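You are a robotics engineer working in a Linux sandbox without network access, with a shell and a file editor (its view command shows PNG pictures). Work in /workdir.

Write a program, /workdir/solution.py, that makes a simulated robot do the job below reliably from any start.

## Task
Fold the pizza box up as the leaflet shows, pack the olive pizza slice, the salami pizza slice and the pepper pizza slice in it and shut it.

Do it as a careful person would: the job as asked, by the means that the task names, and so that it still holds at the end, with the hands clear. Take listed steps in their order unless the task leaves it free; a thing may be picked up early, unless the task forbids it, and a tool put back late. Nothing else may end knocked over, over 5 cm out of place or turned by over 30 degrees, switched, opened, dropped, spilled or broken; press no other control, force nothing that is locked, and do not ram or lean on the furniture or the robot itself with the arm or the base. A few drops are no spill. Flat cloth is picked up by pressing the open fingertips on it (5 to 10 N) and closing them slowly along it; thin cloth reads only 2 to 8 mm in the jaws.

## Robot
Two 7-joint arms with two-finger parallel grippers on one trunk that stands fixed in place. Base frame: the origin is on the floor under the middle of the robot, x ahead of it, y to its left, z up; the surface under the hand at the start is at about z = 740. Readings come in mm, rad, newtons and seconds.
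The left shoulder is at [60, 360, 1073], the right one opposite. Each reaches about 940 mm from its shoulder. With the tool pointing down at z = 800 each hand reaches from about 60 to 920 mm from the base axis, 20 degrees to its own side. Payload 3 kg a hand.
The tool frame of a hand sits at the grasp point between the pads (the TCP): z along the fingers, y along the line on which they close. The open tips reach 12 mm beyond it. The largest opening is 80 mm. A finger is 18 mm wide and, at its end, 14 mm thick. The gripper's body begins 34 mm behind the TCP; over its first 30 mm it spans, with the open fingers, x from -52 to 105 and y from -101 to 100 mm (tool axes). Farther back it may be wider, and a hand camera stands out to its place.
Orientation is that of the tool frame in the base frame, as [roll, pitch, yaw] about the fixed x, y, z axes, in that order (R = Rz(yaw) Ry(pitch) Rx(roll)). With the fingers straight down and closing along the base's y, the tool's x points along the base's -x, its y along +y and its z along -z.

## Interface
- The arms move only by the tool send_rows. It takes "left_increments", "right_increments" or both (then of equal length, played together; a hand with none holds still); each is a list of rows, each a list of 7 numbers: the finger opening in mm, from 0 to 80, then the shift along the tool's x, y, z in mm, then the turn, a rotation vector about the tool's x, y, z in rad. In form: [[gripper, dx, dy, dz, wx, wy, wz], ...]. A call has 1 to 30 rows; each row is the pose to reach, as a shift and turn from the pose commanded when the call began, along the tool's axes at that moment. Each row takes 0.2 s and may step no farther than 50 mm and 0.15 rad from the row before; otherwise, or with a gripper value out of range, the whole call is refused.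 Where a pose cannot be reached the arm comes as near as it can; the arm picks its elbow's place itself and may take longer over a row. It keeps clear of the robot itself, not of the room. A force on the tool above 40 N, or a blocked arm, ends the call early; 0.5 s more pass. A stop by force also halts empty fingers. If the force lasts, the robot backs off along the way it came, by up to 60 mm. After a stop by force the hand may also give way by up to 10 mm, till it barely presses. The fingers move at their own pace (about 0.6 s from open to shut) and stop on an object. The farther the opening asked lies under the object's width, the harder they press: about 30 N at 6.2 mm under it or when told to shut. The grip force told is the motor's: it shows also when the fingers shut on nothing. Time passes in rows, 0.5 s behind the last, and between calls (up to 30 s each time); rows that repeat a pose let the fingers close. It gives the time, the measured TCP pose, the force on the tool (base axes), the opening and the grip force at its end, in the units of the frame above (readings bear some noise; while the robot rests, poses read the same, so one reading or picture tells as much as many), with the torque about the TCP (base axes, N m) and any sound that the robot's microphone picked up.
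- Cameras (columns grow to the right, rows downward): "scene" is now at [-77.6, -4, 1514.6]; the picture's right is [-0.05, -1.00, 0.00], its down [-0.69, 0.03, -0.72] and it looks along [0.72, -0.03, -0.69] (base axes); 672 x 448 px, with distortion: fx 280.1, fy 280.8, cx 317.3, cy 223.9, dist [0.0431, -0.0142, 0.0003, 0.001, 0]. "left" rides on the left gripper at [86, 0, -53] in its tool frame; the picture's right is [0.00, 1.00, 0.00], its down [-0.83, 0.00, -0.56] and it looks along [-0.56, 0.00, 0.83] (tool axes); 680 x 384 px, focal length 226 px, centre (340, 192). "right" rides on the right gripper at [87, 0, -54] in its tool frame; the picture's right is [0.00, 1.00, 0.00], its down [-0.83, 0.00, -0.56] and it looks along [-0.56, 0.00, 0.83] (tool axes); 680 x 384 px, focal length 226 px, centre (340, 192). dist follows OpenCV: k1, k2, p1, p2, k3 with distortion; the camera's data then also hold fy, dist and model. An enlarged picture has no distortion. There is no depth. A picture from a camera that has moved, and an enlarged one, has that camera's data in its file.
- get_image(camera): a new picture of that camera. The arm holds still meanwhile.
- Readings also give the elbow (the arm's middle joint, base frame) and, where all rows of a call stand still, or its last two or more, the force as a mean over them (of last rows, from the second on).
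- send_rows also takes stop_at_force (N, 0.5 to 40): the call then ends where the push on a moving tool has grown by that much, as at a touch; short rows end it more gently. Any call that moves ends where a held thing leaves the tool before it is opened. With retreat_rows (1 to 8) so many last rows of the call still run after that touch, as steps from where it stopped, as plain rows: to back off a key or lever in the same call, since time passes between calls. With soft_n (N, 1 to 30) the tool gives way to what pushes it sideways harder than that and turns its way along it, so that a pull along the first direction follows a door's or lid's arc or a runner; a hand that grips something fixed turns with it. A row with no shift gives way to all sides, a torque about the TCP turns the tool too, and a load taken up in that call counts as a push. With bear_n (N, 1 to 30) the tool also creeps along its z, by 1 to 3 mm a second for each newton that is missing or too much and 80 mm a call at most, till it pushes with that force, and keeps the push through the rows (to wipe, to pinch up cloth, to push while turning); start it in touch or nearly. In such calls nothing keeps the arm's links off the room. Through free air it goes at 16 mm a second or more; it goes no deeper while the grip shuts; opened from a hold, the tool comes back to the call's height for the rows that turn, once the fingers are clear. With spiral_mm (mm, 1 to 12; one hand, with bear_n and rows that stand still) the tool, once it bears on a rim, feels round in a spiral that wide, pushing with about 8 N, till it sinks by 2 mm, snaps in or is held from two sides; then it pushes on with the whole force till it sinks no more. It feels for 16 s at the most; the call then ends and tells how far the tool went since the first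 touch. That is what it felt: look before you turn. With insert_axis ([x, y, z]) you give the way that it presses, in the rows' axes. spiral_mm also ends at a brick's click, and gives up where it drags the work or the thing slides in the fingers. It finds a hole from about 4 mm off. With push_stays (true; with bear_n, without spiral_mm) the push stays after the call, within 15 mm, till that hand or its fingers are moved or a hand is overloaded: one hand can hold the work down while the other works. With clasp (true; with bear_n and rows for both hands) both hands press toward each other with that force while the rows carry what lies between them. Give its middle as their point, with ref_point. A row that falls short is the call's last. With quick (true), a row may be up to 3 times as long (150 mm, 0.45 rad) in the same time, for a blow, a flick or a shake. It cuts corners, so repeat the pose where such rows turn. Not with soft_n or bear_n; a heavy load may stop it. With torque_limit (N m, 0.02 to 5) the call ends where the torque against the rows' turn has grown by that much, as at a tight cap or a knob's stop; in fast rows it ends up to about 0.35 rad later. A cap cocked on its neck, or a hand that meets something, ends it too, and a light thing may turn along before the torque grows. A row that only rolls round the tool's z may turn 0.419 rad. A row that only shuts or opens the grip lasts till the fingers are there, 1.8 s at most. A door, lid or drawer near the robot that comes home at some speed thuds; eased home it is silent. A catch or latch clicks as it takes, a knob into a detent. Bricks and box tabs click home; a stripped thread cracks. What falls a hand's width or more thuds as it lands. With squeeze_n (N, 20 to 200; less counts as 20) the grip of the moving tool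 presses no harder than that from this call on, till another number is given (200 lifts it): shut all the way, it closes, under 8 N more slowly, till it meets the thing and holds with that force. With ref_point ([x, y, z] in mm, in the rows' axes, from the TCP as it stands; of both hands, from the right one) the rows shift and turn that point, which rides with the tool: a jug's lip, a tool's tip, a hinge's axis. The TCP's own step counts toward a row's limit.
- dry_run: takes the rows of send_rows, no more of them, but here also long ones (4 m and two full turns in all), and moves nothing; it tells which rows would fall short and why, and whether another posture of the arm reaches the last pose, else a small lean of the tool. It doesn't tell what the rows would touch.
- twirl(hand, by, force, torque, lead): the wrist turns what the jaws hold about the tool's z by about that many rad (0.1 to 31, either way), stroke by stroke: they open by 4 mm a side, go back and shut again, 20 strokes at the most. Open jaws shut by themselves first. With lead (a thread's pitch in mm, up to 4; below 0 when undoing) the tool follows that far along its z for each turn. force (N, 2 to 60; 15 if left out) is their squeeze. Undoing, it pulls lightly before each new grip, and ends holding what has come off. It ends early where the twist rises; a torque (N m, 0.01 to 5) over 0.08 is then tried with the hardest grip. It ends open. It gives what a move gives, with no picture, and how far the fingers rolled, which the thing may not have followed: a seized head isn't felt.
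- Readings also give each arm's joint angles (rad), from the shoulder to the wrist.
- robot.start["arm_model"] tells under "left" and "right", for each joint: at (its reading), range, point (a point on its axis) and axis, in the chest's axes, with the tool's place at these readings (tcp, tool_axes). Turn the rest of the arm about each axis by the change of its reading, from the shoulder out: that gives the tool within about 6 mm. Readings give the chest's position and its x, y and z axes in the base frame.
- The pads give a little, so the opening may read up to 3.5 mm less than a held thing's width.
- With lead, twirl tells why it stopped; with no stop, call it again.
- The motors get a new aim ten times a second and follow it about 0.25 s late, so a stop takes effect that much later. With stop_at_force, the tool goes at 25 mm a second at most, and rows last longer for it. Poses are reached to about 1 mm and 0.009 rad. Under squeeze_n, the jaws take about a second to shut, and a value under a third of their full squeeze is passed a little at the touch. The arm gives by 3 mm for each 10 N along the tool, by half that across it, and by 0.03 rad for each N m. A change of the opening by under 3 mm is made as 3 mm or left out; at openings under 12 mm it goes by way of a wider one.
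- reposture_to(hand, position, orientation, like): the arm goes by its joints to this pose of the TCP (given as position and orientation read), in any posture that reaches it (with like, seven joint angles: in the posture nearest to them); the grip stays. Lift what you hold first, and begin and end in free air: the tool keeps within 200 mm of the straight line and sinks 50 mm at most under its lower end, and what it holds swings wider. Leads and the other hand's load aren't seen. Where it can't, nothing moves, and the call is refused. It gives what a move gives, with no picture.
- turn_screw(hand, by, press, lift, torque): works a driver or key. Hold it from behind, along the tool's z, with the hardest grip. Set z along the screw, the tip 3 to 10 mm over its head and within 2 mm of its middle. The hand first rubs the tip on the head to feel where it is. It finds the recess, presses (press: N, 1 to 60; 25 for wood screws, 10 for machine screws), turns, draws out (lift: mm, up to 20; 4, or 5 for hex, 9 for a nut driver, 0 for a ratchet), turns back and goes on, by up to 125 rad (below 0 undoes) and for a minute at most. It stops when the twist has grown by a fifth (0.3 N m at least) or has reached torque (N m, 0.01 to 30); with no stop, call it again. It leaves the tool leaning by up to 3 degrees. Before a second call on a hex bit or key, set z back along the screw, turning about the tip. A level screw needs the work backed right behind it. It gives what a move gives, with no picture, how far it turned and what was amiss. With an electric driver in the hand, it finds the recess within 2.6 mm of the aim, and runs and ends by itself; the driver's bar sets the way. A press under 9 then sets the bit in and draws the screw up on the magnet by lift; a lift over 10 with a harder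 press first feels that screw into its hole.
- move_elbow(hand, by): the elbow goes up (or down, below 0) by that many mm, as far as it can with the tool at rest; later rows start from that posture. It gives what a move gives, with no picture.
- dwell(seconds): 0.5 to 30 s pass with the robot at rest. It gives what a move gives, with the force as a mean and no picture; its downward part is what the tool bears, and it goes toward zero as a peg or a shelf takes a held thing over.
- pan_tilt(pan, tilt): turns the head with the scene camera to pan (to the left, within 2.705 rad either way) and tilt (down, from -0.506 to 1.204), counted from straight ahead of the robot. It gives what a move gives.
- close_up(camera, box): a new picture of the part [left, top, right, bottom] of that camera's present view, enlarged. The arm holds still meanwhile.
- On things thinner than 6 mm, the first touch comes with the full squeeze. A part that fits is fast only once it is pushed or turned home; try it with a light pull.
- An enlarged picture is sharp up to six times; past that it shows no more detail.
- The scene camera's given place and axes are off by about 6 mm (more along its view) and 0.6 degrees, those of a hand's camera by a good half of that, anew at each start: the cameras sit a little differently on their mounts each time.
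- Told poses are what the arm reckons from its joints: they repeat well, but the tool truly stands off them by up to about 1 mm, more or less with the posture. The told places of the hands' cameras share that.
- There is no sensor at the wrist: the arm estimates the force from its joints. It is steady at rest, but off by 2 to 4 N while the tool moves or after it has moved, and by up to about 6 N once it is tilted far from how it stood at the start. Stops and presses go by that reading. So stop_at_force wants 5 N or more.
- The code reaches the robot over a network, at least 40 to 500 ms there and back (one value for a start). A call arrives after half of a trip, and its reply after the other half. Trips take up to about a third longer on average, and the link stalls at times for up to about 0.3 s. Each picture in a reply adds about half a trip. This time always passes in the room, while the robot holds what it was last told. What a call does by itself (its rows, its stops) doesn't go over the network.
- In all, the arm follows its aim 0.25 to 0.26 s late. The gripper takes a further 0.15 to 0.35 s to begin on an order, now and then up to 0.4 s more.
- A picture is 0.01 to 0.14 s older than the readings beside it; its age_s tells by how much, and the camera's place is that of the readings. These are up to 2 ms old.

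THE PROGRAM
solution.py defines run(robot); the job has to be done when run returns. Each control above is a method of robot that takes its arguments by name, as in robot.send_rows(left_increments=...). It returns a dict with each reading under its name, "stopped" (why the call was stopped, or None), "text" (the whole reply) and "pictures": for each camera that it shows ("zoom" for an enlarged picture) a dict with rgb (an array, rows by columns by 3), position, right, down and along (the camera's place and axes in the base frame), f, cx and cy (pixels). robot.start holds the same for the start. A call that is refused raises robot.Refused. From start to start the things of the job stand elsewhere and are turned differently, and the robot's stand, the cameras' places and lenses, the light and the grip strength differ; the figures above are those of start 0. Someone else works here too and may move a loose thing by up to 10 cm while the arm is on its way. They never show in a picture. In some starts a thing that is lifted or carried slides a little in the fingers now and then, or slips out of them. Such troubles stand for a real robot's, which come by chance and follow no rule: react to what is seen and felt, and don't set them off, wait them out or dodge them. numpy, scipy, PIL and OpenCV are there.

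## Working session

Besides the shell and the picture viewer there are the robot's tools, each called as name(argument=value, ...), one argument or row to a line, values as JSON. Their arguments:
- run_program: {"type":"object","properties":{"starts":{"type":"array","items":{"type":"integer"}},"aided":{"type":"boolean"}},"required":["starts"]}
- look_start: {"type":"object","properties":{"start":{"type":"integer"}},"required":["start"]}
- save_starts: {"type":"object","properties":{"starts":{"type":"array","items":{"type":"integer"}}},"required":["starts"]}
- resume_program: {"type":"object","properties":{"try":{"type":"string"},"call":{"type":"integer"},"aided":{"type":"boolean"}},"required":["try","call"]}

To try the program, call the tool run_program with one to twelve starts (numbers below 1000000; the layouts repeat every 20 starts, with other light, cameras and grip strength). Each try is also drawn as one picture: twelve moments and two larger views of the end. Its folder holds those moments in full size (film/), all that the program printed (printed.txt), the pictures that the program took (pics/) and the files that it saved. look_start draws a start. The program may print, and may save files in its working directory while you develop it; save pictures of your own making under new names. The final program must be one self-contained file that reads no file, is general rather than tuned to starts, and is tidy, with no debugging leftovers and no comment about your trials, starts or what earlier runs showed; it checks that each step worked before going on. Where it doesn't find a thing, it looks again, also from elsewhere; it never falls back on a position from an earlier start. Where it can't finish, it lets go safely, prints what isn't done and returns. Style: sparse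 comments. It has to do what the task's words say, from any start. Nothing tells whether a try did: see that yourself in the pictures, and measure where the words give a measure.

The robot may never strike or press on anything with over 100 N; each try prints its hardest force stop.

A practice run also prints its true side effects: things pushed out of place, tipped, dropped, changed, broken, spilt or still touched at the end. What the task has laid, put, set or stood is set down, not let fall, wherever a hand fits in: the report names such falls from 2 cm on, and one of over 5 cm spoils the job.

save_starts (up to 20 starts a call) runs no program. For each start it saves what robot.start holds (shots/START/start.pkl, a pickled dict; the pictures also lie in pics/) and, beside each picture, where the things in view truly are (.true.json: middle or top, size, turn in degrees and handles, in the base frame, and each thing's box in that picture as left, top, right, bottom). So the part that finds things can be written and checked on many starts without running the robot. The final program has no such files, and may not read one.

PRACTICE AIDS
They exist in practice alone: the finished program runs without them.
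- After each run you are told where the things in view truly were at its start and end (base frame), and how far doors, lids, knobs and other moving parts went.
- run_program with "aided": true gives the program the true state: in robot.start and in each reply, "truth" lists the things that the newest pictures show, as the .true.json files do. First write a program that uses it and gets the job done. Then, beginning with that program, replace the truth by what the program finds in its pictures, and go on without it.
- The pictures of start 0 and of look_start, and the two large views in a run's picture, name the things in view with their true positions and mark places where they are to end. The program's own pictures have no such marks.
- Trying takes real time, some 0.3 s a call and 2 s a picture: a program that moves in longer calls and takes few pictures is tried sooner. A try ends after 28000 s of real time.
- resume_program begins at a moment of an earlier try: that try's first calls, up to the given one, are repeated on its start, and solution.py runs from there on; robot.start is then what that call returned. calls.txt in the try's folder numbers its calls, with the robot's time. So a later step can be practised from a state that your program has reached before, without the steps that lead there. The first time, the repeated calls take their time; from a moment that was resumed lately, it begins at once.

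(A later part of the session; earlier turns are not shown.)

```bash
cd /workdir && cat src/d_job.py
```

```text
# ---------------------------------------------------------------- the job

NEAR, FAR = ('side', -1), ('side', 1)
SPOTS = (0, -60, 0), (40, 30, 90), (-40, 30, 90)
FRONTS = [{'front': a, 'top': b, 'inner': c, ('ear', -1, 1): d, ('ear', 1, 1): d} for a, b, c, d in (
    (35, 0, 0, 81), (50, 52, 20, 82), (50, 48, 52, 82), (90, 80, 100, 90), (89.5, 88.5, 91, 90))]
LIDS = [{'back': a, 'lid': b, ('wing', -1): c, ('wing', 1): c} for a, b, c in (
    (0, 0, 0), (14, 5, 0), (27, 13, 0), (27, 13, 52), (48, 42, 52), (88, 66, 88), (90, 78, 88), (90, 89, 88))]


def springback(fold):
    """Where a fresh crease comes to rest after that fold."""
    return float(np.interp(fold, (0, 43, 70, 92, 108, 120, 144, 162, 172), (0, 19, 34, 46, 53, 62, 78, 88, 96)))


def between(*stations):
    return [a + k * (b - a) for a, b in zip(vec(*stations), stations[1:]) for k in arc(0, 1, 5 / max(*abs(b - a), 5))]


def distance(a, b):
    return np.linalg.norm([k * (a[name] - b[name]) for name, k in zip(POSE, (1, 1, 3))])


def jaws(gap, rows=3):
    return [(None, None, gap)] * rows


class Workplace:
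    """What is known of the box, and the ways to look at it and to hold it."""

    def __init__(self, robot):
        self.robot, self.arms = robot, Arms(robot)
        self.mounts = {camera: np.zeros(6) for camera in ('scene', *HANDS)}
        self.state = {'x': 690, 'y': -90, 'yaw': 0, **dict.fromkeys(NAMES[1:], 0.)}
        self.fixed = set()
        self.wide = self.edge = self.tray_side = self.holder = self.taken_from = None

    def view(self, camera, around=None):
        """A new picture; with `around`, a close-up from the head that takes in those points."""
        if around is None:
            picture = self.robot.get_image(camera=camera)['pictures'][camera]
        else:
            uv = np.clip(self.wide.project(around), 0, vec(*self.wide.light.shape[::-1]))
            box = [int(v) for v in (*uv.min(0), *uv.max(0))]
            picture = self.robot.close_up(camera=camera, box=box)['pictures']['zoom']
        return View(picture, self.mounts[camera], self.arms.capsules(camera))

    def close_up(self, margin=25):
        corners = np.vstack([PANELS[name][1] @ R.T + t for name, (R, t) in stand(self.state).items()])
        return self.view('scene', np.vstack([corners + margin * d for d in (EX, -EX, EY, -EY)]))

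    def look(self, doubts=None, cameras=(), shapes=({},)):
        """Measures where the box is and how its panels stand, starting from each of the shapes it may have.

        Returns how far the box is from where it was.
        """
        def fit(state, expected):
            for name in sorted(doubt, key=NAMES.index):
                if doubt[name] >= 3:
                    state = search_angle(views, {**state, name: expected[name]}, name, 2.5 * doubt[name])
            return refine(views, state, state, {'x': 5, 'y': 5, 'yaw': 2, **doubt})

        def rivals(guess, wide):
            starts = [guess]
            for panels in (TRAY, NAMES):
                rough = [guess, search_pose(views[0], guess, 126, 30, 6, panels)] if wide else [guess]
                for start in (search_pose(views[0], state, 12, 4, 2, panels) for state in rough):
                    if all(distance(start, other) > 3.5 for other in starts):
                        starts.append(start)
            return [fit(start, guess) for start in starts]

        doubt = {**dict.fromkeys(NAMES[1:], 1.5), 'back': 3, **(doubts or {})}
        doubt = {name: doubt[name] for name in doubt if name not in self.fixed}
        before = self.state
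        for again in (False, True):
            views = [self.close_up(130 if again else 25), *map(self.view, HANDS if again else cameras)]
            fits = [state for shape in shapes for state in rivals(before | shape, again or not self.holder)]
            best = max(fits, key=partial(merit, views))
            best = max(best, fit(search_pose(views[0], best, 12, 4, 2), best), key=partial(merit, views))
            self.share, count = agreement(views, best)
            if self.share > (.58 if again else .68) and count > 40:
                self.state = best
                return distance(best, before)
        raise Failed('the box is not seen as it should be')

    def approach(self, move, doubts=None, cameras=()):
        """Makes a move that aims at the box, and again if the box has shifted meanwhile."""
        for _ in range(4):
            move()
            if self.look(doubts, cameras) < 10:
                return
        raise Failed('the box does not stay in place')

    def fix(self, angles):
        self.state.update(angles)
        self.fixed |= set(angles)

    def point(self, *p):
        R, t = stand(self.state)['base']
        return R @ p + t

    def way(self, *d):
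        return rot(EZ, self.state['yaw']) @ d

    def at(self, point, R, gap=None, tip=(0, 0, 0), panel='base', angles=None):
        """The waypoint that puts the tool's point `tip` on a point of a panel, given as on the flat blank."""
        Q, t = stand({**self.state, **(angles or {})})[panel]
        return Q @ (point - R @ tip) + t, Q @ R, gap

    def astride(self, name, along, camera):
        """Waypoints with the fingers over a panel's free edge, by crease angle, opening and distance from the crease."""
        p, d = CREASES[name]
        return lambda angle, gap, r, lift=0, angles=None: self.at(
            p + along + r * d + lift * EZ, frame(-d, camera), gap, panel=name, angles={name: angle, **(angles or {})})

    def wall(self, hand):
        return self.astride(NEAR, 75 * EY, EY) if hand == 'left' else self.astride(NEAR, -70 * EY, -EY)

    def pinch(self, hand, waypoint):
        self.arms.move(hand, [waypoint] * 2 + jaws(0), step=12)
        if not 1.2 < self.arms.gap(hand) < 7:
            raise Failed('the card is not between the fingers')

    def hold(self, hand, angle=None):
        """Takes the near side wall with that hand and stands it at the angle."""
        wall = self.wall(hand)
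        if self.holder != hand or self.arms.gap(hand) < 1.2:
            self.let_go()
            if self.state['yaw'] < -45:
                self.arms.move(hand, [(wall(90, 40, 200)[0], frame(-EZ, EY), 40)])
            self.approach(lambda: self.arms.move(hand, [wall(max(self.state[NEAR], 65), 40, 130)]), {NEAR: 4})
            self.arms.move(hand, [wall(self.state[NEAR], 40, 80)])
            self.pinch(hand, wall(self.state[NEAR], 40, 39))
            self.holder, self.wall_rest = hand, self.state[NEAR]
        if angle:
            self.arms.move(hand, [wall(a, 0, 39) for a in arc(self.state[NEAR], angle)], step=15)
            self.state[NEAR] = angle

    def let_go(self):
        hand, self.holder = self.holder, None
        if hand:
            wall, angle = self.wall(hand), self.wall_rest
            self.arms.move(hand, [wall(a, 0, 39) for a in arc(self.state[NEAR], angle)] + jaws(36)
                           + [wall(angle, 36, 75), wall(max(angle, 70), 36, 150)], step=20)
            self.state[NEAR] = angle
            self.arms.park(hand)

    def place(self, *stations, hands=('left',)):
        """Slides the held box by way of stations (x, y, yaw)."""
        R, t = stand(self.state)['base']
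        held = {h: ((self.arms.aim[h][0] - t) @ R, R.T @ self.arms.aim[h][1]) for h in hands}
        paths = {hand: [] for hand in hands}
        for station in stations:
            start = vec(*map(self.state.get, POSE))
            for k in arc(0, 1, 8 / max(abs(station[2] - start[2]), 8)):
                self.state.update(zip(POSE, start + k * (station - start)))
                for hand, (p, Q) in held.items():
                    paths[hand].append(self.at(p + EZ, Q))
        if self.state['back'] < 5:
            self.state.update(back=2 * sin(self.state['yaw']), lid=0)
        self.arms.go(**{h: paths[h] + [self.at(*held[h])] for h in hands}, step=20, turn=4.5)

    def bring(self, x, y, yaw):
        """Has the box stand at that place, moved there by the left hand."""
        for _ in range(3):
            s = self.state
            if np.hypot(s['x'] - x, s['y'] - y) < 12 and abs(s['yaw'] - yaw) < 4:
                return
            self.hold('left')
            s = self.state
            room = min(s['y'], self.tray_side - 250)
            cramped = abs(s['yaw'] - yaw) > 30 and s['y'] > room + 10
            self.place(*[(min(s['x'], x + 40), room, s['yaw'])] * int(cramped), (x, y, yaw))
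            self.look()
        raise Failed('the box does not follow the hand')


class Job(Workplace):

    def survey(self):
        """Finds the flat blank and the table's edge, and the cameras' mount errors with them."""
        for pan in (0, -.15, .15, 0):
            self.robot.pan_tilt(pan=pan, tilt=.78)
            self.arms.park(*HANDS)
            for mount in self.mounts.values():
                mount[:] = 0
            self.wide = self.view('scene')
            self.state = search_pose(self.wide, {**self.state, 'x': 690, 'y': -90, 'yaw': 0}, 208, 42, 8)
            views = [self.close_up()]
            middle = self.point(0, -90, 220)
            for dx, dy, camera in ((-60, 260, (-.3, 1, 0)), (-110, 170, (-1, 0, 0))):
                self.arms.go(**{hand: [(middle + (dx, k * dy, 0), frame(-EZ, vec(*camera) * (1, k, 1)), 80)]
                                for hand, k in zip(HANDS, (1, -1))})
                views += map(self.view, HANDS)
            self.arms.park(*HANDS)
            loose = {'x': 20, 'y': 20, 'yaw': 5}
            guesses = [search_pose(view, self.state, 33, 5, 3) for view in views]
            guesses = [refine([view], guess, guess, loose) for view, guess in zip(views, guesses)]
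            state = {**self.state, **{k: np.median([guess[k] for guess in guesses[1:]]) for k in POSE}}
            self.mounts['scene'][:3] = vec(*[state[k] - guesses[0][k] for k in 'xy'], 0) @ views[0].told
            mounts = [(self.mounts['scene'], (6, 6, 9, .6, .6, .6))]
            mounts += [(self.mounts[hand], (3, 3, 5, .4, .4, .4)) for hand in HANDS]
            self.state = refine(views, state, state, loose, mounts, (10, 8, 6, 4, 3, 2, 2, 2))
            if min(agreement([view], self.state)[0] for view in views) > .7:
                strip = self.view('scene', vec(*[(x, y, TABLE) for x in (420, 620) for y in (-420, 260)]))
                self.edge = table_edge(views[1:] + [strip] * 2, self.state)
                found = self.slices()
                if found:
                    self.tray_side = min(p[1] - 68 * abs(sin(a)) - 57 * abs(cos(a)) for p, a in found.values())
                    return self.arms.park('left')
        raise Failed('the flat blank and the slices are not found')

    def drag_to_edge(self):
        """Draws the blank with the fingertips until its near side juts out over the table's edge."""
        lean, tip, gain = rot(EY, -20) @ DOWN, (9, 0, 12), 1.6
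        for _ in range(10):
            before = self.point(-101.5, 75, 0)
            shift = vec(self.edge + 11, np.clip(before[1], -90, 40), TABLE) - before
            if -9 < shift[0] < 30 and abs(shift[1]) < 40:
                return
            stroke = gain * shift * min(1, 150 / np.linalg.norm(gain * shift))
            spot = vec(0, -80, 0) - stroke @ rot(EZ, self.state['yaw']) / 4
            self.arms.go(right=[self.at(spot + 90 * EZ, lean, 80, tip)])
            if self.look() > 12:
                continue
            self.arms.go(right=[self.at(spot + 14 * EZ, lean, 80, tip)])
            p, R, _ = self.at(spot - EZ, lean, 80, tip)
            self.arms.go(right=[(p, R, 80)] * 2, step=5)
            self.arms.go(right=[(p + stroke, R, 80)] * 3, step=12)
            self.arms.go(right=[self.arms.lifted('right', 20), self.arms.lifted('right', 130)], step=20)
            self.state['x'] += .55 * stroke[0]
            self.state['y'] += .55 * stroke[1]
            self.look()
            gain = np.clip(.95 * (stroke @ stroke) / max((self.point(-101.5, 75, 0) - before) @ stroke, 1), 1, 2.5)
        raise Failed('the blank does not come to the edge')

    def fold(self, hand, over, name, start, top, r, stay=None):
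        """Bends the pinched panel to `top` and leads it back to where it rests, or to `stay`."""
        stay = stay or springback(top)
        self.arms.move(hand, [over(a, 0, r) for a in [*arc(start, top, 6), top, *arc(top, stay, 6)]], step=25)
        self.state[name] = stay

    def fold_near_side(self):
        wall = self.wall('left')
        for _ in range(4):
            if self.state[NEAR] > 45:
                return
            self.drag_to_edge()
            self.arms.park('right')
            self.arms.go(left=[wall(90, 70, 200), wall(60, 70, 130)])
            if self.look() < 8:
                self.arms.go(left=[wall(30, 70, 80)])
                self.pinch('left', wall(30, 70, 35))
                self.holder, self.wall_rest = 'left', springback(123)
                self.fold('left', wall, NEAR, 30, 123, 40, stay=70)
                self.look({NEAR: 4})
        raise Failed('the near side does not fold')

    def lid_out(self):
        self.bring(min(self.edge + 100, 630), -170, -90)

    def lengthwise(self):
        self.bring(min(self.edge + 130, 660), min(self.tray_side - 265, -170), 0)

    def for_packing(self):
        self.bring(max(self.edge + 124, 655), min(self.tray_side - 125, -45), -90)
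        self.let_go()

    def fold_far_side(self):
        """Pinched by its back ear, which juts out; then pressed over so that it stays nearly upright."""
        self.hold('left', 70)
        self.lid_out()
        if self.state[FAR] < 45:
            over = self.astride(FAR, -135 * EY, -EY)
            self.arms.go(right=[over(60, 70, 200), over(30, 70, 100)])
            self.pinch('right', over(30, 70, 40))
            self.fold('right', over, FAR, 30, 124, 40)
            self.arms.go(right=jaws(40) + [over(62, 40, 100)])
            self.arms.go(right=[self.arms.lifted('right', 60)])
            self.look({FAR: 8, ('ear', 1, -1): 6})

        def press(a):
            d, n = vec(cos(a), 0, sin(a)), vec(sin(a), 0, -cos(a))
            k = ramp(a, 85, 110)
            p = vec(101.5, 50, HALF) + (1 - k) * (50 * d + (4, 0, -11)) + k * 42 * d + HALF * n
            return self.at(p, frame(-EZ, -EY), 80, (0, 54, 12))

        for top in (171, 174, 177):
            start = self.state[FAR] - 17
            p, R, _ = press(start)
            self.arms.go(right=[(p + 70 * EZ, R, 80), (p, R, 80)], step=25)
            self.arms.go(right=[press(a) for a in arc(start, top)], step=8)
            self.robot.dwell(seconds=3)
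            self.arms.go(right=[press(a) for a in arc(top, 70)], step=8)
            self.arms.go(right=[self.arms.lifted('right', 100)])
            self.state[FAR] = 80
            self.look({FAR: 6, ('ear', 1, -1): 6, ('ear', 1, 1): 6})
            if self.state[FAR] > 75:
                return
        raise Failed('the far side does not stay up')

    def fold_ear(self, hand, s, e, camera):
< truncated lines 305-465 >
...er(50, 70, 200), over(15, 70, 100)])
        self.pinch('right', over(15, 70, 30))
        lift((self.state['back'], self.state['lid'], 15), (40, 5, 15), (70, 12, 10), (92, 23, 0))
        self.probe('up', ['scene', 'left'])
        lift((92, 23, 0), (70, 27, 8), (48, 42, 15))
        self.probe('up', ['scene', 'left'])
        lift((48, 42, 15), (30, 15, 15))
        self.state.update(back=30, lid=15)
        self.fix({('ear', -1, -1): 89.5, ('ear', 1, -1): 90})
        self.place((self.state['x'], self.state['y'], -12), hands=HANDS)
        self.fold('right', over, 'flap', 15, 120, 30)
        self.arms.go(right=jaws(50) + [over(62, 50, 80), over(30, 48, 110, -10)])
        self.look({'back': 5, 'lid': 4, 'flap': 8}, ['right'])

    def fold_flap(self):
        """Lays the flap flat on the lid between the jaws, so that it rests just past square."""
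        over = self.astride('flap', 0 * EX, -EX)

        def crimp(*steps):
            return [over(0, gap, r, upper - gap / 2) for r, gap, upper in steps]

        for hold in (2.5, 2.5, 6, 6):
            if self.state['flap'] > 97.5:
                self.arms.park('right')
                return
            self.arms.go(right=crimp((75, 48, 22), (45, 48, 22)), step=15)
            self.arms.go(right=crimp((30, 48, 22), (6, 48, 22), (-1, 46, 22), (-6, 37, 21), (-8, 25, 19), (-9, 17, 15),
                                     (-10, 12, 10), *[(-10, 0, 2)] * 3), step=6)
            self.robot.dwell(seconds=hold)
            self.arms.go(right=crimp((-10, 20, 18), (-6, 30, 27), (2, 36, 28), (14, 40, 26), (90, 48, 30)), step=10)
            self.state['flap'] = 99
            self.look({'back': 4, 'lid': 3, 'flap': 14}, ['right'])
        raise Failed('the flap does not stay folded')

    def fold_wings(self):
        """Each hand pinches a wing; one holds the box while the other folds."""
        self.for_packing()
        overs = {hand: self.astride(('wing', s), -18 * EY, -EY) for hand, s in zip(HANDS, (-1, 1))}
        self.approach(lambda: self.arms.go(**{h: [over(50, 70, 150), over(20, 70, 100)] for h, over in overs.items()}))
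        self.arms.go(**{hand: [over(20, 70, 32)] * 2 + jaws(0) for hand, over in overs.items()}, step=12)
        if not all(1.2 < self.arms.gap(hand) < 7 for hand in HANDS):
            raise Failed('a wing is not between the fingers')
        for hand, s in (('right', 1), ('left', -1)):
            self.fold(hand, overs[hand], ('wing', s), 20, 108, 32)
        self.arms.go(**{hand: jaws(42) + [over(56, 42, 110)] for hand, over in overs.items()})
        self.arms.park('right', 'left')
        self.look({('wing', 1): 8, ('wing', -1): 8, 'lid': 3})
        if min(self.state['wing', s] for s in (-1, 1)) < 40:
            raise Failed('a wing does not stay up')

    def slices(self):
        """Where the slices lie, as the head sees them; the left hand looks for any that it misses."""
        found = {}
        for y in (300, -100):
            around = vec(self.edge + 230, y, TABLE)
            found |= find_slices(self.view('scene', around + vec(*product((-250, 250), (-280, 280), (0,)))), around, 280)
        for y in (-100, 150, 400):
            if len(found) < len(KINDS):
                self.arms.go(left=[(vec(self.edge + 150, y, 980), DOWN, None)])
                found = find_slices(self.view('left'), vec(self.edge + 230, y, TABLE), 280) | found
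        return found

    def grip_lightly(self):
        """Closes on a slice a little further each time, until it pushes back with a couple of newtons."""
        for gap in (46, 44.5, 43):
            forces = []
            for opening in (52, gap, gap, gap):
                self.arms.go(left=jaws(opening, 1))
                forces.append(self.arms.reading['left_finger_force'])
            if np.mean(forces[2:]) > 1.3:
                return
        raise Failed('the slice is not between the fingers')

    def take(self, kind, middle, heading):
        """Grips a slice lightly across its width and lifts it; one that is too far off is only drawn nearer."""
        height = 110
        for _ in range(8):
            plan = grasp_plan(middle, heading)
            p, lean = plan or grasp_plan(middle, heading, (20, 30, 38)) or (None, None)
            if p is None:
                break
            R = food_frame(*lean)
            if not height:
                self.arms.go(left=[(p, R, 66)] * 2, step=12)
                self.grip_lightly()
                if plan:
                    self.taken_from = p, lean
                    self.arms.go(left=[self.arms.lifted('left', 15), self.arms.lifted('left', 68 + abs(lean[1]))], step=15)
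                    return lean
                inward = R[:, 1] * (1, 1, 0) * np.sign(R[:, 1] @ (SHOULDER['left'] - middle))
                self.arms.go(left=[(p + 60 * inward + EZ, R, None)] + jaws(62) + [(p + 60 * inward + 110 * EZ, R, 66)], step=12)
                middle, height = middle + 60 * inward, 110
                continue
            self.swing(p + height * EZ, lean, 66)
            before = middle, heading
            middle, heading = find_slices(self.view('left'), middle, 170).get(kind, (None, None))
            if middle is None:
                break
            miss = np.linalg.norm(middle - before[0]) + 50 * abs(sin(heading - before[1]))
            height = 110 if miss > 25 else 45 if miss > 7 or height > 45 else 0
        raise Failed(f'the {kind} slice is not where it can be taken')

    def swing(self, p, lean, gap=None, **options):
        """Takes the left hand there with its camera passing on the left, as the wrist can turn."""
        start, R, _ = self.arms.aim['left']
        camera = (np.degrees(np.arctan2(R[1, 0], R[0, 0])) + 50) % 360 - 50
        halfway = (start + p) / 2 + unit(SHOULDER['left'] - p) * (30, 30, 0)
        halfway[2] = max(start[2], p[2])
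        long = np.linalg.norm(p - start) > 100 or abs(camera - lean[0]) > 60
        path = [(halfway, food_frame((camera + lean[0]) / 2), gap)] * int(long)
        self.arms.go(left=path + [(p, food_frame(*lean), gap)], **options)

    def spot(self, x, y, turn):
        return self.point(x, y, 0), self.state['yaw'] + turn

    def lay(self, place, tilt):
        """Carries the held slice into the box; its end, seen from the hand, tells how it sits in the fingers."""
        def carry():
            spot, heading = self.spot(*place)
            self.swing(spot + (88 + abs(tilt)) * EZ, vec((heading - 45) % 180 + 45, 0, 0), step=30, turn=6)

        self.approach(carry, cameras=['left'])
        p, R = self.arms.pose('left')
        grid = np.stack(np.broadcast_arrays(np.arange(12., 90)[:, None], np.arange(-20., 21)[None], 14), -1)
        food = food_colours(self.view('left'), grid @ R.T + p)[2].mean(1) > .2
        if not food[:10].all():
            self.taken_from = None
            raise Failed('the slice is no longer in the fingers')
        slid = np.clip(12 + np.argmin([*food, False]) - SLICE[0], -22, 22) * R[:, 0]
        self.probe(f'slid{slid @ R[:, 0]:.0f}', ['left'])
        p = vec(*(self.spot(*place)[0] - slid)[:2], TABLE + 21)
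        self.arms.go(left=[(p + 55 * EZ, None, None)], step=15)
        self.arms.go(left=[(p, None, None)] * 2 + jaws(55) + [(p + 30 * EZ, None, 55)], step=8)
        self.taken_from = None
        self.arms.go(left=[(p + 130 * EZ, None, 55)])

    def inside(self, middle, heading):
        R, t = stand(self.state)['base']
        return abs((slice_corners(middle, heading) - t) @ R + (0, 2, 0))[:, :2].max() < 103

    def pack(self):
        """One slice goes across the back of the box, the other two side by side in front of it."""
        self.for_packing()
        for _ in range(7):
            self.arms.park('left')
            self.look()
            found = self.slices()
            packed = {kind: place for kind, place in found.items() if self.inside(*place)}
            if len(packed) == len(KINDS):
                return
            kind = next((kind for kind in KINDS if kind in found and kind not in packed), None)
            if kind is None:
                raise Failed('a slice is not found')

            def spots(kind):
                return [p for p in SPOTS if not any(overlap(self.spot(*p), packed[k], 3) for k in packed if k != kind)]

            if not spots(kind):
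                kind = max(packed, key=lambda k: len(spots(k)))
            free = spots(kind)
            if not free:
                raise Failed('there is no room in the box')
            self.lay(free[0], self.take(kind, *found[kind])[1])
        raise Failed('the slices do not stay in the box')

    def lower_lid(self):
        """The fingertips squeeze both wings in and carry the lid over by them till they are between the sides."""
        def squeeze(s, back, lid, ahead=0, x=94.5, n=24, tilt=58, gap=0):
            p = self.at(vec(s * x, -157.5 - 160, HALF + n), DOWN, panel='lid', angles={'back': back, 'lid': lid})[0]
            R = rot(EZ, self.state['yaw']) @ rot(EX, -.3 * (back + lid - 20)) @ frame(vec(-s * sin(tilt), 0, -cos(tilt)), -EY)
            return p + self.way(0, ahead, 0) - R @ (9, s * (14 + gap / 2), 12), R, gap

        def both(*stations, **options):
            self.arms.go(**{hand: [squeeze(s, *at) for at in stations] for hand, s in zip(HANDS, (-1, 1))}, **options)

        if self.state['back'] > 80 and min(self.state['wing', s] for s in (-1, 1)) > 80:
            return
        self.for_packing()
        self.approach(lambda: both((self.state['back'], self.state['lid'], 0, 160, 100, 10, 30)), {'lid': 3})
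        rest = self.state['back'], self.state['lid'], 0
        both((*rest, 140, 14, 10, 30))
        both(*[(*rest, x, n, 10, 30) for x, n in ((122, 14), (112, 19), (103, 23), (94.5, 24))], step=5)
        both(rest, step=10, turn=3.5)
        rising = (40, 22, 0), (50, 30, 0), (60, 37, 0), (70, 40, 0), (80, 42, 0), (88, 43, 3)
        both(*[at for at in rising if at[0] > rest[0]] or rising[-1:], step=8)
        both((90, 45, 15), (90, 51, 22), (90, 58, 25), (90, 66, 26), step=6)
        self.arms.go(**{hand: [(self.arms.aim[hand][0] + self.way(s * dx, 0, dz), None, 0) for dx, dz in ((18, 0), (50, 70))]
                        for hand, s in zip(HANDS, (-1, 1))}, step=8)
        self.arms.park(*HANDS)
        self.state['x'], self.state['y'], _ = self.point(0, 30, 0)
        self.look({'lid': 4, ('wing', 1): 3, ('wing', -1): 3}, shapes=LIDS[3:6])
        if self.state['back'] < 80 or min(self.state['wing', s] for s in (-1, 1)) < 80:
            raise Failed('the wings are not between the sides')

    def tuck_flap(self):
        """For a flap that has landed on the front wall: one finger presses the lid while the other draws the flap in."""
        def straddle(depth, gap):
            return self.at(vec(50, -295.5, depth), rot(EX, -17) @ frame(EZ, EX), gap, (0, gap / 2, 12), 'lid')

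        self.arms.go(right=[straddle(-70, 80), straddle(-15, 80)])
        self.arms.go(right=[straddle(*at) for at in [(2, 80)] * 2 + [(2, 62)] * 4 + [(9, 62)] * 2], step=4)
        self.probe('tuck', ['scene', 'left'])
        self.arms.go(right=[straddle(*at) for at in [(9, 80)] * 3 + [(-70, 80)]], step=15)

    def shut(self):
        """One fingertip presses the lid home, where the wings' spring holds it."""
        def press(angle):
            return self.at(vec(0, -106.5 + 180 * cos(angle), 54 + 180 * sin(angle)), DOWN, 0, (0, 14, 12))

        for beyond in (.5, 1.5, 2.5):
            start = 186 - self.state['back'] - self.state['lid']
            self.approach(lambda: self.arms.go(right=[press(start + 20)]), {'lid': 4}, ['right'])
            self.arms.go(right=[press(start)])
            self.arms.go(right=[press(a) for a in [*arc(start, -beyond, 2), -beyond]], step=6, stop_at_force=14, may_stop=True)
            self.probe('home', ['scene', 'left'])
            self.arms.go(right=[self.arms.lifted('right', 150)])
            self.arms.park('right')
            self.look({'lid': 3}, shapes=LIDS[5:])
            if self.state['back'] > 86 and self.state['back'] + self.state['lid'] > 177:
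                return
            if self.state['lid'] < 82:
                self.tuck_flap()
        raise Failed('the lid does not stay down')

    def clear(self):
        """Lets go of whatever is held and takes both hands away."""
        if self.taken_from and self.arms.gap('left') < 50:
            p, lean = self.taken_from
            self.swing(p + (68 + abs(lean[1])) * EZ, lean, step=30, turn=6)
            self.arms.go(left=[(p, None, None)] * 2 + jaws(56), step=8)
        self.taken_from = None
        for hand in HANDS:
            if hand != self.holder and self.arms.aim[hand][0][2] < 1000:
                opened = jaws(min(self.arms.gap(hand) + 22, 80))
                self.arms.move(hand, opened + [self.arms.drawn_back(hand, 70)], step=12, may_stop=True)
                self.arms.move(hand, [self.arms.lifted(hand, 100)], may_stop=True)
                self.arms.park(hand)
        self.let_go()


# What each step does, the angles that are in doubt after it has failed, and the shapes that the box may then have.
STEPS = (
    ('find the blank', Job.survey, None, None),
    ('fold the near side up', Job.fold_near_side, {NEAR: 30}, [{}]),
    ('fold the far side up', Job.fold_far_side, {FAR: 30}, [{}]),
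    ('fold the front ears in', Job.fold_front_ears, {('ear', 1, 1): 35, ('ear', -1, 1): 35}, [{}]),
    ('raise the front wall', Job.raise_front, {'front': 16}, [{}]),
    ('roll and lock the inner wall', Job.roll_front, {'front': 5, 'inner': 8}, FRONTS),
    ('fold the back ears in', Job.fold_back_ears, {('ear', 1, -1): 35, ('ear', -1, -1): 35}, [{}]),
    ('raise the back wall and lid', Job.raise_lid, {'lid': 3, 'flap': 25}, LIDS[:3]),
    ('fold the flap', Job.fold_flap, {'lid': 3, 'flap': 20}, [{}]),
    ('fold the wings', Job.fold_wings, {('wing', 1): 22, ('wing', -1): 22}, [{}]),
    ('pack the slices', Job.pack, {}, [{}]),
    ('lead the wings in', Job.lower_lid, {'back': 5, 'lid': 5, ('wing', 1): 6, ('wing', -1): 6}, LIDS[3:6]),
    ('shut the lid', Job.shut, {'lid': 3}, LIDS[5:]),
)


def attempt(job, step, doubts, shapes):
    """Does a step; after a failure the hands go clear, the box is measured afresh and the step is tried again."""
    for again in range(4):
        try:
            if again:
                job.clear()
                if shapes:
                    job.look({NEAR: 5, **doubts}, HANDS, shapes)
            return step(job)
        except (Failed, job.robot.Refused) as error:
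            print(f'{step.__name__}: {error}')
    raise Failed


def run(robot):
    job = Job(robot)
    for i, (_, *step) in enumerate(STEPS):
        try:
            attempt(job, *step)
        except Failed:
            print('Not done:', ', '.join(words for words, *_ in STEPS[i:]))
            with suppress(Failed, robot.Refused):
                job.clear()
            return
    print('The box is folded, packed and shut.')
```

```bash
cd /workdir && sed -n 303,468p src/d_job.py
```

```text
    def fold_ear(self, hand, s, e, camera):
        """Pinches an ear from above and bends it into the box; the longer it is held over, the less it springs back."""
        ear, side = ('ear', s, e), ('side', s)
        rest, R = self.state[side], frame(-s * EX, camera * e * EY)
        top, hold, stay = (146, 1, 78) if e > 0 else (151, 8, 87)

        def over(lean, angle, gap, height=44):
            return self.at(vec(s * (101.5 + height), e * 145.5, HALF), R, gap, panel=ear, angles={ear: angle, side: lean})

        for _ in range(3):
            start, lean = self.state[ear], max(rest, 85)
            if start > 64:
                return
            self.arms.move(hand, [over(lean, start, 40, 110), over(rest, start, 40, 80)])
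            self.pinch(hand, over(rest, start, 40))
            self.arms.move(hand, [over(lean, a, 0) for a in [start, *arc(start, top)]])
            self.robot.dwell(seconds=hold)
            self.arms.move(hand, [over(lean, a, 0) for a in arc(top, stay)]
                           + [over(rest, stay, 0)] + jaws(30) + [over(rest, stay, 30, 130)])
            self.state[ear] = stay
            self.look({ear: 8, side: 3}, [hand])
        raise Failed('an ear does not stay in')

    def fold_front_ears(self):
        if self.state['ear', 1, 1] < 64:
            self.hold('left')
            self.lid_out()
            self.fold_ear('right', 1, 1, -1)
            self.arms.park('right')
        self.lengthwise()
        self.hold('right', 88)
        self.fold_ear('left', -1, 1, -1)

    def raise_front(self):
        """The right hand tips the box so that a left finger gets under the front, which it then lifts."""
        def shovel(angle):
            lean = rot(EX, -min(35, 90 - angle))
            edge = vec(-55 + 50 * ramp(angle, 25, 60), 106.5 + 107.5 * cos(angle), HALF + 107.5 * sin(angle))
            return self.at(edge + lean @ (0, HALF, -15), lean @ DOWN, 80, (0, 40, 12))

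        for _ in range(3):
            if self.state['front'] > 22:
                return
            self.hold('right', 88)
            held = self.arms.aim['right'][0]
            tipped = [(held + self.way(203 - 203 * cos(a), 0, 203 * sin(a)), None, 0) for a in arc(0, 18, 3)]
            p, R, _ = shovel(13)
            self.arms.go(left=[(p + self.way(0, 40, 110), R, 80), (p + self.way(0, 40, 60), R, 80)])
            self.arms.go(right=tipped)
            self.arms.go(left=[(p + self.way(0, 40, 0), R, 80), (p, R, 80)], step=12)
            self.arms.go(right=tipped[::-1] + [(held, None, 0)])
            self.arms.go(left=[shovel(a) for a in [*arc(13, 88, 5), *arc(88, 30, 10)]])
            self.arms.go(left=[self.arms.lifted('left', 0), (self.arms.aim['left'][0] + self.way(0, 45, 0), None, 80),
                               self.at(vec(-10, 230, 150), DOWN, 70)], step=20)
            self.state['front'] = 37
            self.look({'front': 16, 'top': 3, ('ear', 1, 1): 5, ('ear', -1, 1): 5, FAR: 3}, ['left'])
        raise Failed('the front wall does not come up')

    def roll_front(self):
        """One finger rolls the inner wall over the ears while the other backs the front wall."""
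        def push(angle):
            return self.at(vec(0, 108 + 100 * cos(angle), HALF + 100 * sin(angle)), DOWN, 70, (0, -49, 12))

        def roll(angle, out=0., gap=70, back=None):
            top, r = min(.85 * angle, 84), 43 if angle < 90 else 29
            p = vec(0, 106.5 + out, 52.5) + rot(EX, top) @ (0, 0, 7) + rot(EX, angle) @ (0, HALF, r)
            gap = gap if back is None else back - p[1]
            return self.at(p, DOWN, gap, (0, -gap / 2 - 14 * (angle < 90), 12))

        def shove(angle, lift=0):
            p = vec(0, 106.5, HALF) + rot(EX, angle) @ (0, 43, -HALF)
            return self.at(p + (0, lift, 2 * lift), rot(EX, -35) @ DOWN, 38, (0, 19, 12))

        self.hold('right', 88)
        if self.state['top'] < 25:
            p, R, _ = self.at(vec(0, 230, 38), DOWN, 70, (0, -49, 12))
            self.arms.go(left=[(p + 70 * EZ, R, 70), (p, R, 70)], step=25)
            self.arms.go(left=[push(a) for a in arc(25, 90)] + [roll(a) for a in arc(0, 98)], step=10)
            # Easing off lets an ear that was swept inwards spring back against the front wall.
            self.arms.go(left=[roll(a, 4) for a in (90, 82, 76, 76, *arc(76, 125, 5))]
                         + [roll(125, 3.5, gap) for gap in (62, 54, 46, 40)], step=5)
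        elif self.state['front'] < 80:
            self.arms.go(left=[shove(40, 50), shove(40, 8)])
            self.arms.go(left=[shove(a) for a in arc(40, 88)] + [roll(125, 3, back=109.5)], step=5, turn=4)
            self.probe('shove')
        if self.state['front'] < 80:
            self.arms.go(left=[roll(a, 3 - 3 * ramp(a, 130, 155), back=109.5) for a in arc(125, 156, 5)], step=5)
            self.probe('156')
        else:
            self.arms.go(left=[self.at(vec(0, 99, z), DOWN, 29) for z in (140, 80)])
        self.lock_front()

    def lock_front(self):
        """Squeezes the two walls together; rocking the hand lifts the tabs to their slots and then pushes them in."""
        def squeeze(width, z, lean, gap=None):
            p = vec(0, 108.5 - width + 18 * sin(max(lean, 0)), z)
            return self.at(p, rot(EX, lean) @ DOWN, width if gap is None else gap, (0, -width / 2, 12))

        def rock(*leans):
            self.arms.go(left=[squeeze(10 + 18 * abs(sin(a)), 15 - .25 * a, a, 0) for a in leans], turn=1.5, squeeze_n=200)

        self.arms.go(left=[squeeze(*at) for at in ((29, 22, 6), (31, 9, 11), (27, 10.5, 8), (23, 12, 5), (19, 13.5, 1))],
                     step=3, turn=2)
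        for _ in range(4):
            rock(-7, -7, -7, -7, -7, 0, 0, 0, 0)
            self.probe('rock')
            closed = self.arms.gap('left') < 10.2
            rock(12, 12, 12)
            self.probe('shear')
            if closed:
                break
        self.arms.go(left=jaws(36) + [self.at(vec(0, 100, 85), DOWN, 36)], step=15)
        self.probe('open')
        self.look({'front': 4, 'inner': 4, FAR: 3}, ['left'], FRONTS[1:4])
        if self.state['front'] < 80:
            raise Failed('the inner wall springs back')
        self.arms.go(left=jaws(0) + [self.at(vec(0, 101, 55), DOWN, 0, (0, 0, 12))], step=5)
        self.arms.go(left=jaws(0, 18), bear_n=30, may_stop=True)
        self.probe('press')
        self.arms.go(left=[self.arms.lifted('left', 25), self.at(vec(-40, 170, 150), DOWN, 40)], step=25)
        if self.arms.clicks < 2:
            raise Failed('the tabs do not click home')
        self.fix({**FRONTS[-1], NEAR: 89.3, FAR: 89.8})
        self.wall_rest = 89

    def fold_back_ears(self):
        """An ear that does not rest square would block the back wall, so it is also squeezed against its side."""
        self.lengthwise()
        self.hold('left', 90)
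        for s in (-1, 1):
            self.fold_ear('right', s, -1, s)
        for s in (1, -1):
            def tuck(y, gap, clear=1.5, z=20):
                return self.at(vec(s * (103 + clear - gap / 2), y, z), frame(-EZ, -EY), gap, (0, 0, 12))

            ear = 'ear', s, -1
            for _ in range(4):
                if self.state[ear] > 84:
                    break
                self.arms.go(right=[tuck(-135, 42, 4, 110), tuck(-135, 42, 4, 65)])
                self.arms.go(right=[tuck(-135, 42, 4), tuck(-120, 42, 3), tuck(-90, 41), tuck(-84, 37), tuck(-78, 33),
                                    tuck(-74, 29, 1), tuck(-70, 25, .5), tuck(-68, 21, 0), *[tuck(-68, 17, 0)] * 3], step=8)
                self.probe('tuck')
                self.arms.go(right=[tuck(-74, 29), tuck(-84, 37), tuck(-90, 42, 3), tuck(-125, 42, 4),
                                    tuck(-125, 42, 4, 130)], step=12)
                self.state[ear] = 87
                self.look({ear: 6}, ['right'])
            else:
                raise Failed('a back ear does not rest square')
        self.arms.park('right')

    def raise_lid(self):
        """Lifts back wall and lid by the flap and bends all three creases, so that they give when the lid is shut."""
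        over = self.astride('flap', 0 * EX, -EX)

        def lift(*stations):
            self.arms.go(right=[over(flap, 0, 30, angles={'back': back, 'lid': lid})
                                for back, lid, flap in between(*stations)], step=25)

        self.hold('left', 90)
        self.bring(self.edge + 140, -110, -32)
        self.arms.go(right=[over(50, 70, 200), over(15, 70, 100)])
        self.pinch('right', over(15, 70, 30))
        lift((self.state['back'], self.state['lid'], 15), (40, 5, 15), (70, 12, 10), (92, 23, 0))
        self.probe('up', ['scene', 'left'])
```

```bash
cd /workdir && cat src/b_slices.py src/c_arms.py; ls runs | grep 073; ls runs/073_start1000 runs/073_start1000/pics | head -100
```

```text
KINDS = ('olive', 'salami', 'pepper')
SLICE = vec(52, 24, 7)  # half its length, width and height
SLICE_Z = TABLE + 11


def disc(size):
    return cv2.getStructuringElement(cv2.MORPH_ELLIPSE, (size, size))


def oblong(points):
    """Middle, heading, length and width of the smallest rectangle round the points."""
    middle, (a, b), heading = cv2.minAreaRect(np.asarray(points, np.float32))
    return vec(*middle, SLICE_Z), heading + 90 * (b > a), max(a, b), min(a, b)


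def slice_corners(middle, heading):
    return (2 * np.indices((2, 2, 2)).reshape(3, -1).T - 1) * SLICE @ rot(EZ, heading).T + middle


def food_colours(view, points):
    """Red and green at a grid of points, against the picture's grey, and where the colour is that of pizza."""
    grey = np.median(view.rgb[::4, ::4], (0, 1))
    r, g, b = np.moveaxis((view.sample(view.rgb, view.project(points)) + 12.) / (grey + 12), -1, 0).astype(np.float32)
    return r, g, np.maximum(r, g) > 1.45 * b


def find_slices(view, around, reach):
    """kind -> (middle, heading) of the slices that the view shows whole within reach of a place."""
    xs, ys = (np.arange(-reach, reach) + c for c in around[:2])
    points = np.stack(np.broadcast_arrays(xs[:, None], ys[None], SLICE_Z), -1)
    r, g, food = food_colours(view, points)
    food = np.uint8(food & view.inside(view.project(points), 1))
    cv2.drawContours(food, cv2.findContours(food, cv2.RETR_EXTERNAL, cv2.CHAIN_APPROX_SIMPLE)[0], -1, 1, -1)
    food = cv2.morphologyEx(food, cv2.MORPH_OPEN, disc(9))
    toppings = np.zeros((3, *food.shape), np.uint8)
    toppings[1] = cv2.morphologyEx(np.uint8(g < .55 * r) & food, cv2.MORPH_OPEN, disc(11))
    dark = np.uint8(r < .72 * cv2.morphologyEx(r, cv2.MORPH_CLOSE, disc(15))) & cv2.erode(food, disc(5))
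    count, marks, stats, _ = cv2.connectedComponentsWithStats(dark)
    for i in range(1, count):
        mark = marks == i
        if stats[i, 4] > 25 and stats[i, 2:4].max() < 25 and g[mark].sum() > .6 * r[mark].sum():
            length, width = oblong(np.argwhere(mark))[2:]
            toppings[2 if length > 1.8 * width else 0, mark] = 1
    count, blobs = cv2.connectedComponents(food)
    found = {}
    for blob in range(1, count):
        here = toppings & (blobs == blob)
        shares = here.sum((1, 2)) / (400, 1100, 350)
        kinds = np.flatnonzero(shares > max(.45 * shares.max(), .2))
        gaps = [cv2.distanceTransform(1 - here[k], cv2.DIST_L2, 3) for k in kinds]
        for k, gap in zip(kinds, gaps):
            middle, heading, length, width = oblong(np.argwhere((blobs == blob) & (gap <= np.min(gaps, 0))) + (xs[0], ys[0]))
            rays = slice_corners(middle, heading) - view.eye
            shown = oblong((view.eye + rays * (SLICE_Z - view.eye[2]) / rays[:, 2:])[:, :2])
            if abs(length - shown[2]) < 16 and abs(width - shown[3]) < 12:
                found[KINDS[k]] = 2 * middle - shown[0], heading
    return found


def overlap(a, b, margin):
    a, b = ((tuple(middle[:2]), tuple(2 * SLICE[:2] + margin), heading) for middle, heading in (a, b))
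    return cv2.rotatedRectangleIntersection(a, b)[0] != cv2.INTERSECT_NONE


def food_frame(camera, pitch=0, roll=0):
    """Fingers down and the camera towards that heading, then leant."""
    return frame(-EZ, vec(cos(camera), sin(camera), 0)) @ rot(EY, pitch) @ rot(EX, roll)


def grasp_plan(middle, heading, offsets=(0, 10)):
    """The plainest left-hand grasp of a slice that is within reach: TCP and (camera heading, pitch, roll)."""
    shoulder = vec(*SHOULDER['left'])
    outward = np.degrees(np.arctan2(*(middle - shoulder)[1::-1]))
    plans = []
    for turn in (heading + vec(0, 180) - outward + 20) % 360 - 20:
        camera, side = outward + turn, np.sign(cos(turn))
        for pitch, roll, offset in product(side * np.arange(0, 21 + 5 * side, 2.5), (0, -2.5, 2.5, -5, 5), offsets):
            p = middle + (-side * offset * cos(camera), -side * offset * sin(camera), 9 + .1 * abs(pitch) + .4 * abs(roll))
            z = food_frame(camera, pitch, roll)[:, 2]
            wrist = p - 207 * z - shoulder
            if turn < 288 and np.hypot(wrist @ z, np.linalg.norm(np.cross(wrist, z)) - 88) < 714:
                plans.append((abs(pitch) + 3 * abs(roll) + 1.5 * offset + .04 * abs(camera - 135), p, vec(camera, pitch, roll)))
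    return min(plans, key=lambda plan: plan[0])[1:] if plans else None


# ---------------------------------------------------------------- moving

class Arms:
    """Plays paths of waypoints (position, axes, opening); None keeps that part as it is."""

    PARK = {'left': (480, 330, 1060), 'right': (480, -420, 1060)}

    def __init__(self, robot):
        self.robot, self.reading, self.clicks = robot, robot.start, 0
        self.aim = {hand: (*self.pose(hand), min(self.gap(hand), 80)) for hand in HANDS}

    def pose(self, hand):
        return (vec(*self.reading[hand + '_position']),
                Rotation.from_euler('xyz', self.reading[hand + '_orientation']).as_matrix())

    def gap(self, hand):
        return max(self.reading[hand + '_finger_gap'], 0)

    def capsules(self, camera):
        """The arms as (end, end, radius), less what is behind that camera."""
        out = []
        for hand in HANDS:
            (p, R), gap = self.pose(hand), self.gap(hand) / 2
            parts = [((0, k * (gap + 7), 4), (0, k * (gap + 13), -34), 16) for k in (-1, 1)]
            if hand != camera:
                parts += [((0, -75, -65), (0, 75, -65), 38), ((-30, 0, -65), (95, 0, -62), 26),
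                          ((0, 0, -110), (0, 0, -260), 62)]
                model, joints = self.robot.start['arm_model'][hand], []
                Q, t = np.eye(3), vec(*self.reading['chest position'])
                for point, axis, a, b in zip(*map(model.get, ('point', 'axis', 'at')), self.reading[hand + '_joint angles']):
                    joints.append(Q @ point + t)
                    Q = Q @ rot(axis, np.degrees(b - a))
                    t = joints[-1] - Q @ point
                out += [(joints[3], joints[5], 105), (joints[5], joints[6], 70)]
            out += [(p + R @ a, p + R @ b, radius) for a, b, radius in parts]
        return out

    def lifted(self, hand, by, gap=None):
        return self.aim[hand][0] + by * EZ, None, gap

    def drawn_back(self, hand, by, gap=None):
        p, R, _ = self.aim[hand]
        return p - by * R[:, 2], None, gap

    def fill(self, paths, step, turn):
        """Waypoints in small steps, the hands keeping pace with each other."""
        now = {hand: self.aim[hand] for hand in paths}
        poses = []
        for i in range(max(map(len, paths.values()))):
            goal = {h: [a if b is None else b for a, b in zip(now[h], path[min(i, len(path) - 1)])]
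                    for h, path in paths.items()}
            shift = {h: goal[h][0] - now[h][0] for h in paths}
            swing = {h: Rotation.from_matrix(now[h][1].T @ goal[h][1]).as_rotvec() for h in paths}
            n = int(np.ceil(max(1, *[max(np.linalg.norm(shift[h]) / step, np.degrees(np.linalg.norm(swing[h])) / turn)
                                     for h in paths]) - 1e-4))
            poses += [{h: (now[h][0] + k * shift[h], now[h][1] @ cv2.Rodrigues(k * swing[h])[0], goal[h][2])
                       for h in paths} for k in np.arange(1, n + 1) / n]
            now = poses[-1]
        return poses

    def rows(self, poses):
        return {hand + '_increments': [
            [float(gap), *((p - self.aim[hand][0]) @ self.aim[hand][1]).tolist(),
             *Rotation.from_matrix(self.aim[hand][1].T @ R).as_rotvec().tolist()]
            for p, R, gap in (pose[hand] for pose in poses)] for hand in poses[0]}

    def go(self, left=None, right=None, step=40, turn=8, may_stop=False, **options):
        """Returns True when the path was played to its end; a stop is a failure unless may_stop."""
        paths = {hand: path for hand, path in zip(HANDS, (left, right)) if path}
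        poses = self.fill(paths, step, turn)
        while poses:
            part, poses = poses[:30], poses[30:]
            self.reading = self.robot.send_rows(**self.rows(part), **options)
            self.clicks += str(self.reading.get('heard')).count('click')
            stop = self.reading['stopped']
            row = int(re.search(r'row (\d+)|$', stop).group(1) or 1) if stop else len(part)
            self.aim.update(part[min(row, len(part)) - 1])
            short = [h for h in paths if h + ' hand out of reach' in self.reading['text']]
            miss = max([np.linalg.norm(self.pose(h)[0] - self.aim[h][0]) for h in short], default=0)
            for hand in paths if stop else short if miss > 1.5 else ():
                self.aim[hand] = (*self.pose(hand), self.aim[hand][2])
            if stop and 'left the tool' in stop:
                rest = part[row:] + poses or part[-1:]
                poses = self.fill({h: [pose[h] for pose in rest] for h in paths}, step, turn)
            elif stop or miss > 5:
                if may_stop:
                    return False
                raise Failed(stop or 'a pose is out of reach')
        return True

    def move(self, hand, path, **options):
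        return self.go(**{hand: path}, **options)

    def park(self, *hands):
        for hand in hands:
            p = vec(*self.PARK[hand])
            self.reading = self.robot.reposture_to(hand=hand, position=p.tolist(), orientation=[np.pi, 0, np.pi],
                                                   like=[0, 0, 0, 2.2, 0, 1.0, 0])
            self.aim[hand] = p, DOWN, self.aim[hand][2]
073_start1000
073_start2101
073_start3202
073_start4303
073_start5404
073_start6505
runs/073_start1000:
calls.txt
film
film.png
pics
printed.txt
solution.py

runs/073_start1000/pics:
000_left.json
000_left.png
000_right.json
000_right.png
000_scene.json
000_scene.png
005_scene.json
005_scene.png
006_zoom.json
006_zoom.png
009_left.json
009_left.png
010_right.json
010_right.png
013_left.json
013_left.png
014_right.json
014_right.png
018_zoom.json
018_zoom.png
019_zoom.json
019_zoom.png
020_zoom.json
020_zoom.png
024_zoom.json
024_zoom.png
031_zoom.json
031_zoom.png
035_zoom.json
035_zoom.png
041_zoom.json
041_zoom.png
045_zoom.json
045_zoom.png
053_zoom.json
053_zoom.png
061_zoom.json
061_zoom.png
069_zoom.json
069_zoom.png
071_right.json
071_right.png
075_zoom.json
075_zoom.png
080_zoom.json
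080_zoom.png
092_zoom.json
092_zoom.png
093_left.json
093_left.png
103_zoom.json
103_zoom.png
104_left.json
104_left.png
121_zoom.json
121_zoom.png
122_left.json
122_left.png
131_zoom.json
131_zoom.png
142_zoom.json
142_zoom.png
143_right.json
143_right.png
150_zoom.json
150_zoom.png
151_right.json
151_right.png
155_zoom.json
155_zoom.png
167_zoom.json
167_zoom.png
168_right.json
168_right.png
174_zoom.json
174_zoom.png
175_right.json
175_right.png
178_zoom.json
178_zoom.png
183_zoom.json
183_zoom.png
191_zoom.json
191_zoom.png
193_zoom.json
193_zoom.png
194_zoom.json
194_zoom.png
195_zoom.json
195_zoom.png
197_left.json
```

```bash
cd /workdir && for s in 1000 2101 4303; do echo == $s; cat runs/073_start$s/printed.txt | tail -5; ls runs/073_start$s/pics | grep png | sed -n '38,200p' | tr '\n' ' '; echo; done; sed -n '192,275p' runs/073_start1000/calls.txt | cut -c1-200; cat dev/mont.py
```

```text
== 1000
pack: the slice is no longer in the fingers
The box is folded, packed and shut.
174_zoom.png 175_right.png 178_zoom.png 183_zoom.png 191_zoom.png 193_zoom.png 194_zoom.png 195_zoom.png 197_left.png 199_left.png 210_zoom.png 211_left.png 212_left.png 217_zoom.png 218_left.png 219_right.png 221_zoom.png 222_zoom.png 223_zoom.png 225_left.png 227_left.png 237_zoom.png 238_left.png 239_left.png 245_zoom.png 246_zoom.png 248_zoom.png 250_left.png 252_left.png 261_zoom.png 262_left.png 263_left.png 269_zoom.png 270_zoom.png 271_zoom.png 273_left.png 275_left.png 290_zoom.png 291_left.png 292_left.png 297_zoom.png 298_zoom.png 300_zoom.png 302_zoom.png 313_zoom.png 315_zoom.png 316_right.png 322_zoom.png 
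== 2101
pack: the slice is no longer in the fingers
The box is folded, packed and shut.
171_zoom.png 172_right.png 177_zoom.png 178_right.png 182_zoom.png 186_zoom.png 194_zoom.png 197_zoom.png 198_zoom.png 199_zoom.png 201_left.png 203_left.png 213_zoom.png 214_left.png 215_left.png 219_zoom.png 220_left.png 221_right.png 223_zoom.png 224_zoom.png 225_zoom.png 228_left.png 230_left.png 238_zoom.png 239_left.png 240_left.png 246_zoom.png 247_zoom.png 248_zoom.png 250_left.png 252_left.png 260_zoom.png 261_left.png 262_left.png 268_zoom.png 269_zoom.png 270_zoom.png 272_left.png 274_left.png 276_left.png 296_zoom.png 297_left.png 298_left.png 303_zoom.png 304_zoom.png 305_zoom.png 308_left.png 310_zoom.png 321_zoom.png 323_zoom.png 324_right.png 331_zoom.png 
== 4303
The box is folded, packed and shut.
174_zoom.png 175_right.png 180_zoom.png 181_right.png 185_zoom.png 190_zoom.png 198_zoom.png 200_zoom.png 201_zoom.png 202_zoom.png 204_left.png 206_left.png 216_zoom.png 217_left.png 218_left.png 224_zoom.png 225_zoom.png 226_zoom.png 228_left.png 230_left.png 245_zoom.png 246_left.png 247_left.png 252_zoom.png 253_zoom.png 254_zoom.png 257_left.png 259_left.png 261_left.png 275_zoom.png 276_left.png 277_left.png 283_zoom.png 284_zoom.png 285_zoom.png 287_left.png 289_zoom.png 300_zoom.png 303_zoom.png 304_right.png 310_zoom.png 
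192 533.4 s send_rows
193 534.6 s send_rows
194 536.6 s send_rows
195 539.2 s send_rows
196 539.6 s close_up
197 540.3 s get_image
198 545.1 s get_image
199 546.5 s send_rows
200 547.4 s send_rows
201 551.8 s send_rows
202 553.4 s send_rows
203 556.4 s reposture_to
204 556.9 s close_up
205 561.3 s close_up
206 562.0 s close_up
207 566.2 s send_rows
208 566.6 s get_image
209 568.2 s send_rows
210 568.9 s get_image
211 571.1 s send_rows
212 572.5 s send_rows
213 574.0 s send_rows
214 574.9 s send_rows
215 576.0 s send_rows
216 577.2 s send_rows
217 579.2 s send_rows
218 583.8 s send_rows
219 584.3 s close_up
220 585.0 s get_image
221 589.9 s get_image
222 591.3 s send_rows
223 595.5 s send_rows
224 597.2 s send_rows
225 600.7 s reposture_to
226 601.1 s close_up
227 605.7 s close_up
228 606.5 s close_up
229 611.1 s send_rows
230 611.6 s get_image
231 613.2 s send_rows
232 613.8 s get_image
233 616.0 s send_rows
234 617.6 s send_rows
235 618.9 s send_rows
236 619.7 s send_rows
237 620.9 s send_rows
238 622.0 s send_rows
239 623.7 s send_rows
240 625.4 s send_rows
241 626.5 s send_rows
242 627.7 s send_rows
243 629.0 s send_rows
244 631.0 s send_rows
245 635.6 s send_rows
246 636.0 s close_up
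247 636.7 s get_image
248 642.2 s get_image
249 643.6 s send_rows
250 648.3 s send_rows
251 649.9 s send_rows
252 653.0 s reposture_to
253 653.4 s close_up
254 657.7 s close_up
255 658.4 s close_up
256 660.9 s send_rows
257 661.4 s close_up
258 667.0 s send_rows
259 670.2 s send_rows
260 674.0 s send_rows
261 681.0 s send_rows
262 683.9 s send_rows
263 688.1 s send_rows
264 691.7 s send_rows
265 695.2 s reposture_to
266 698.6 s reposture_to
267 699.1 s close_up
268 709.6 s send_rows
269 710.1 s close_up
270 710.8 s get_image
271 715.0 s send_rows
272 722.0 s send_rows
273 723.6 s send_rows
274 725.5 s send_rows
275 729.6 s reposture_to
import sys, glob
from PIL import Image
run = sorted(glob.glob('/workdir/runs/*'))[-1] if sys.argv[1] == '-' else glob.glob('/workdir/runs/' + sys.argv[1] + '*')[0]
ims = [Image.open(f'{run}/{n}.png').convert('RGB') for n in sys.argv[2:]]
c = 1 if len(ims) == 1 else 2 if len(ims) <= 4 else 3
w = {1: 900, 2: 600, 3: 448}[c]; h = w * 2 // 3
m = Image.new('RGB', (c * w, -(-len(ims) // c) * h))
for i, im in enumerate(ims):
    k = min(w / im.width, h / im.height); m.paste(im.resize((int(im.width * k), int(im.height * k)), Image.LANCZOS), (i % c * w, i // c * h))
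m.save('/workdir/m.png')
```

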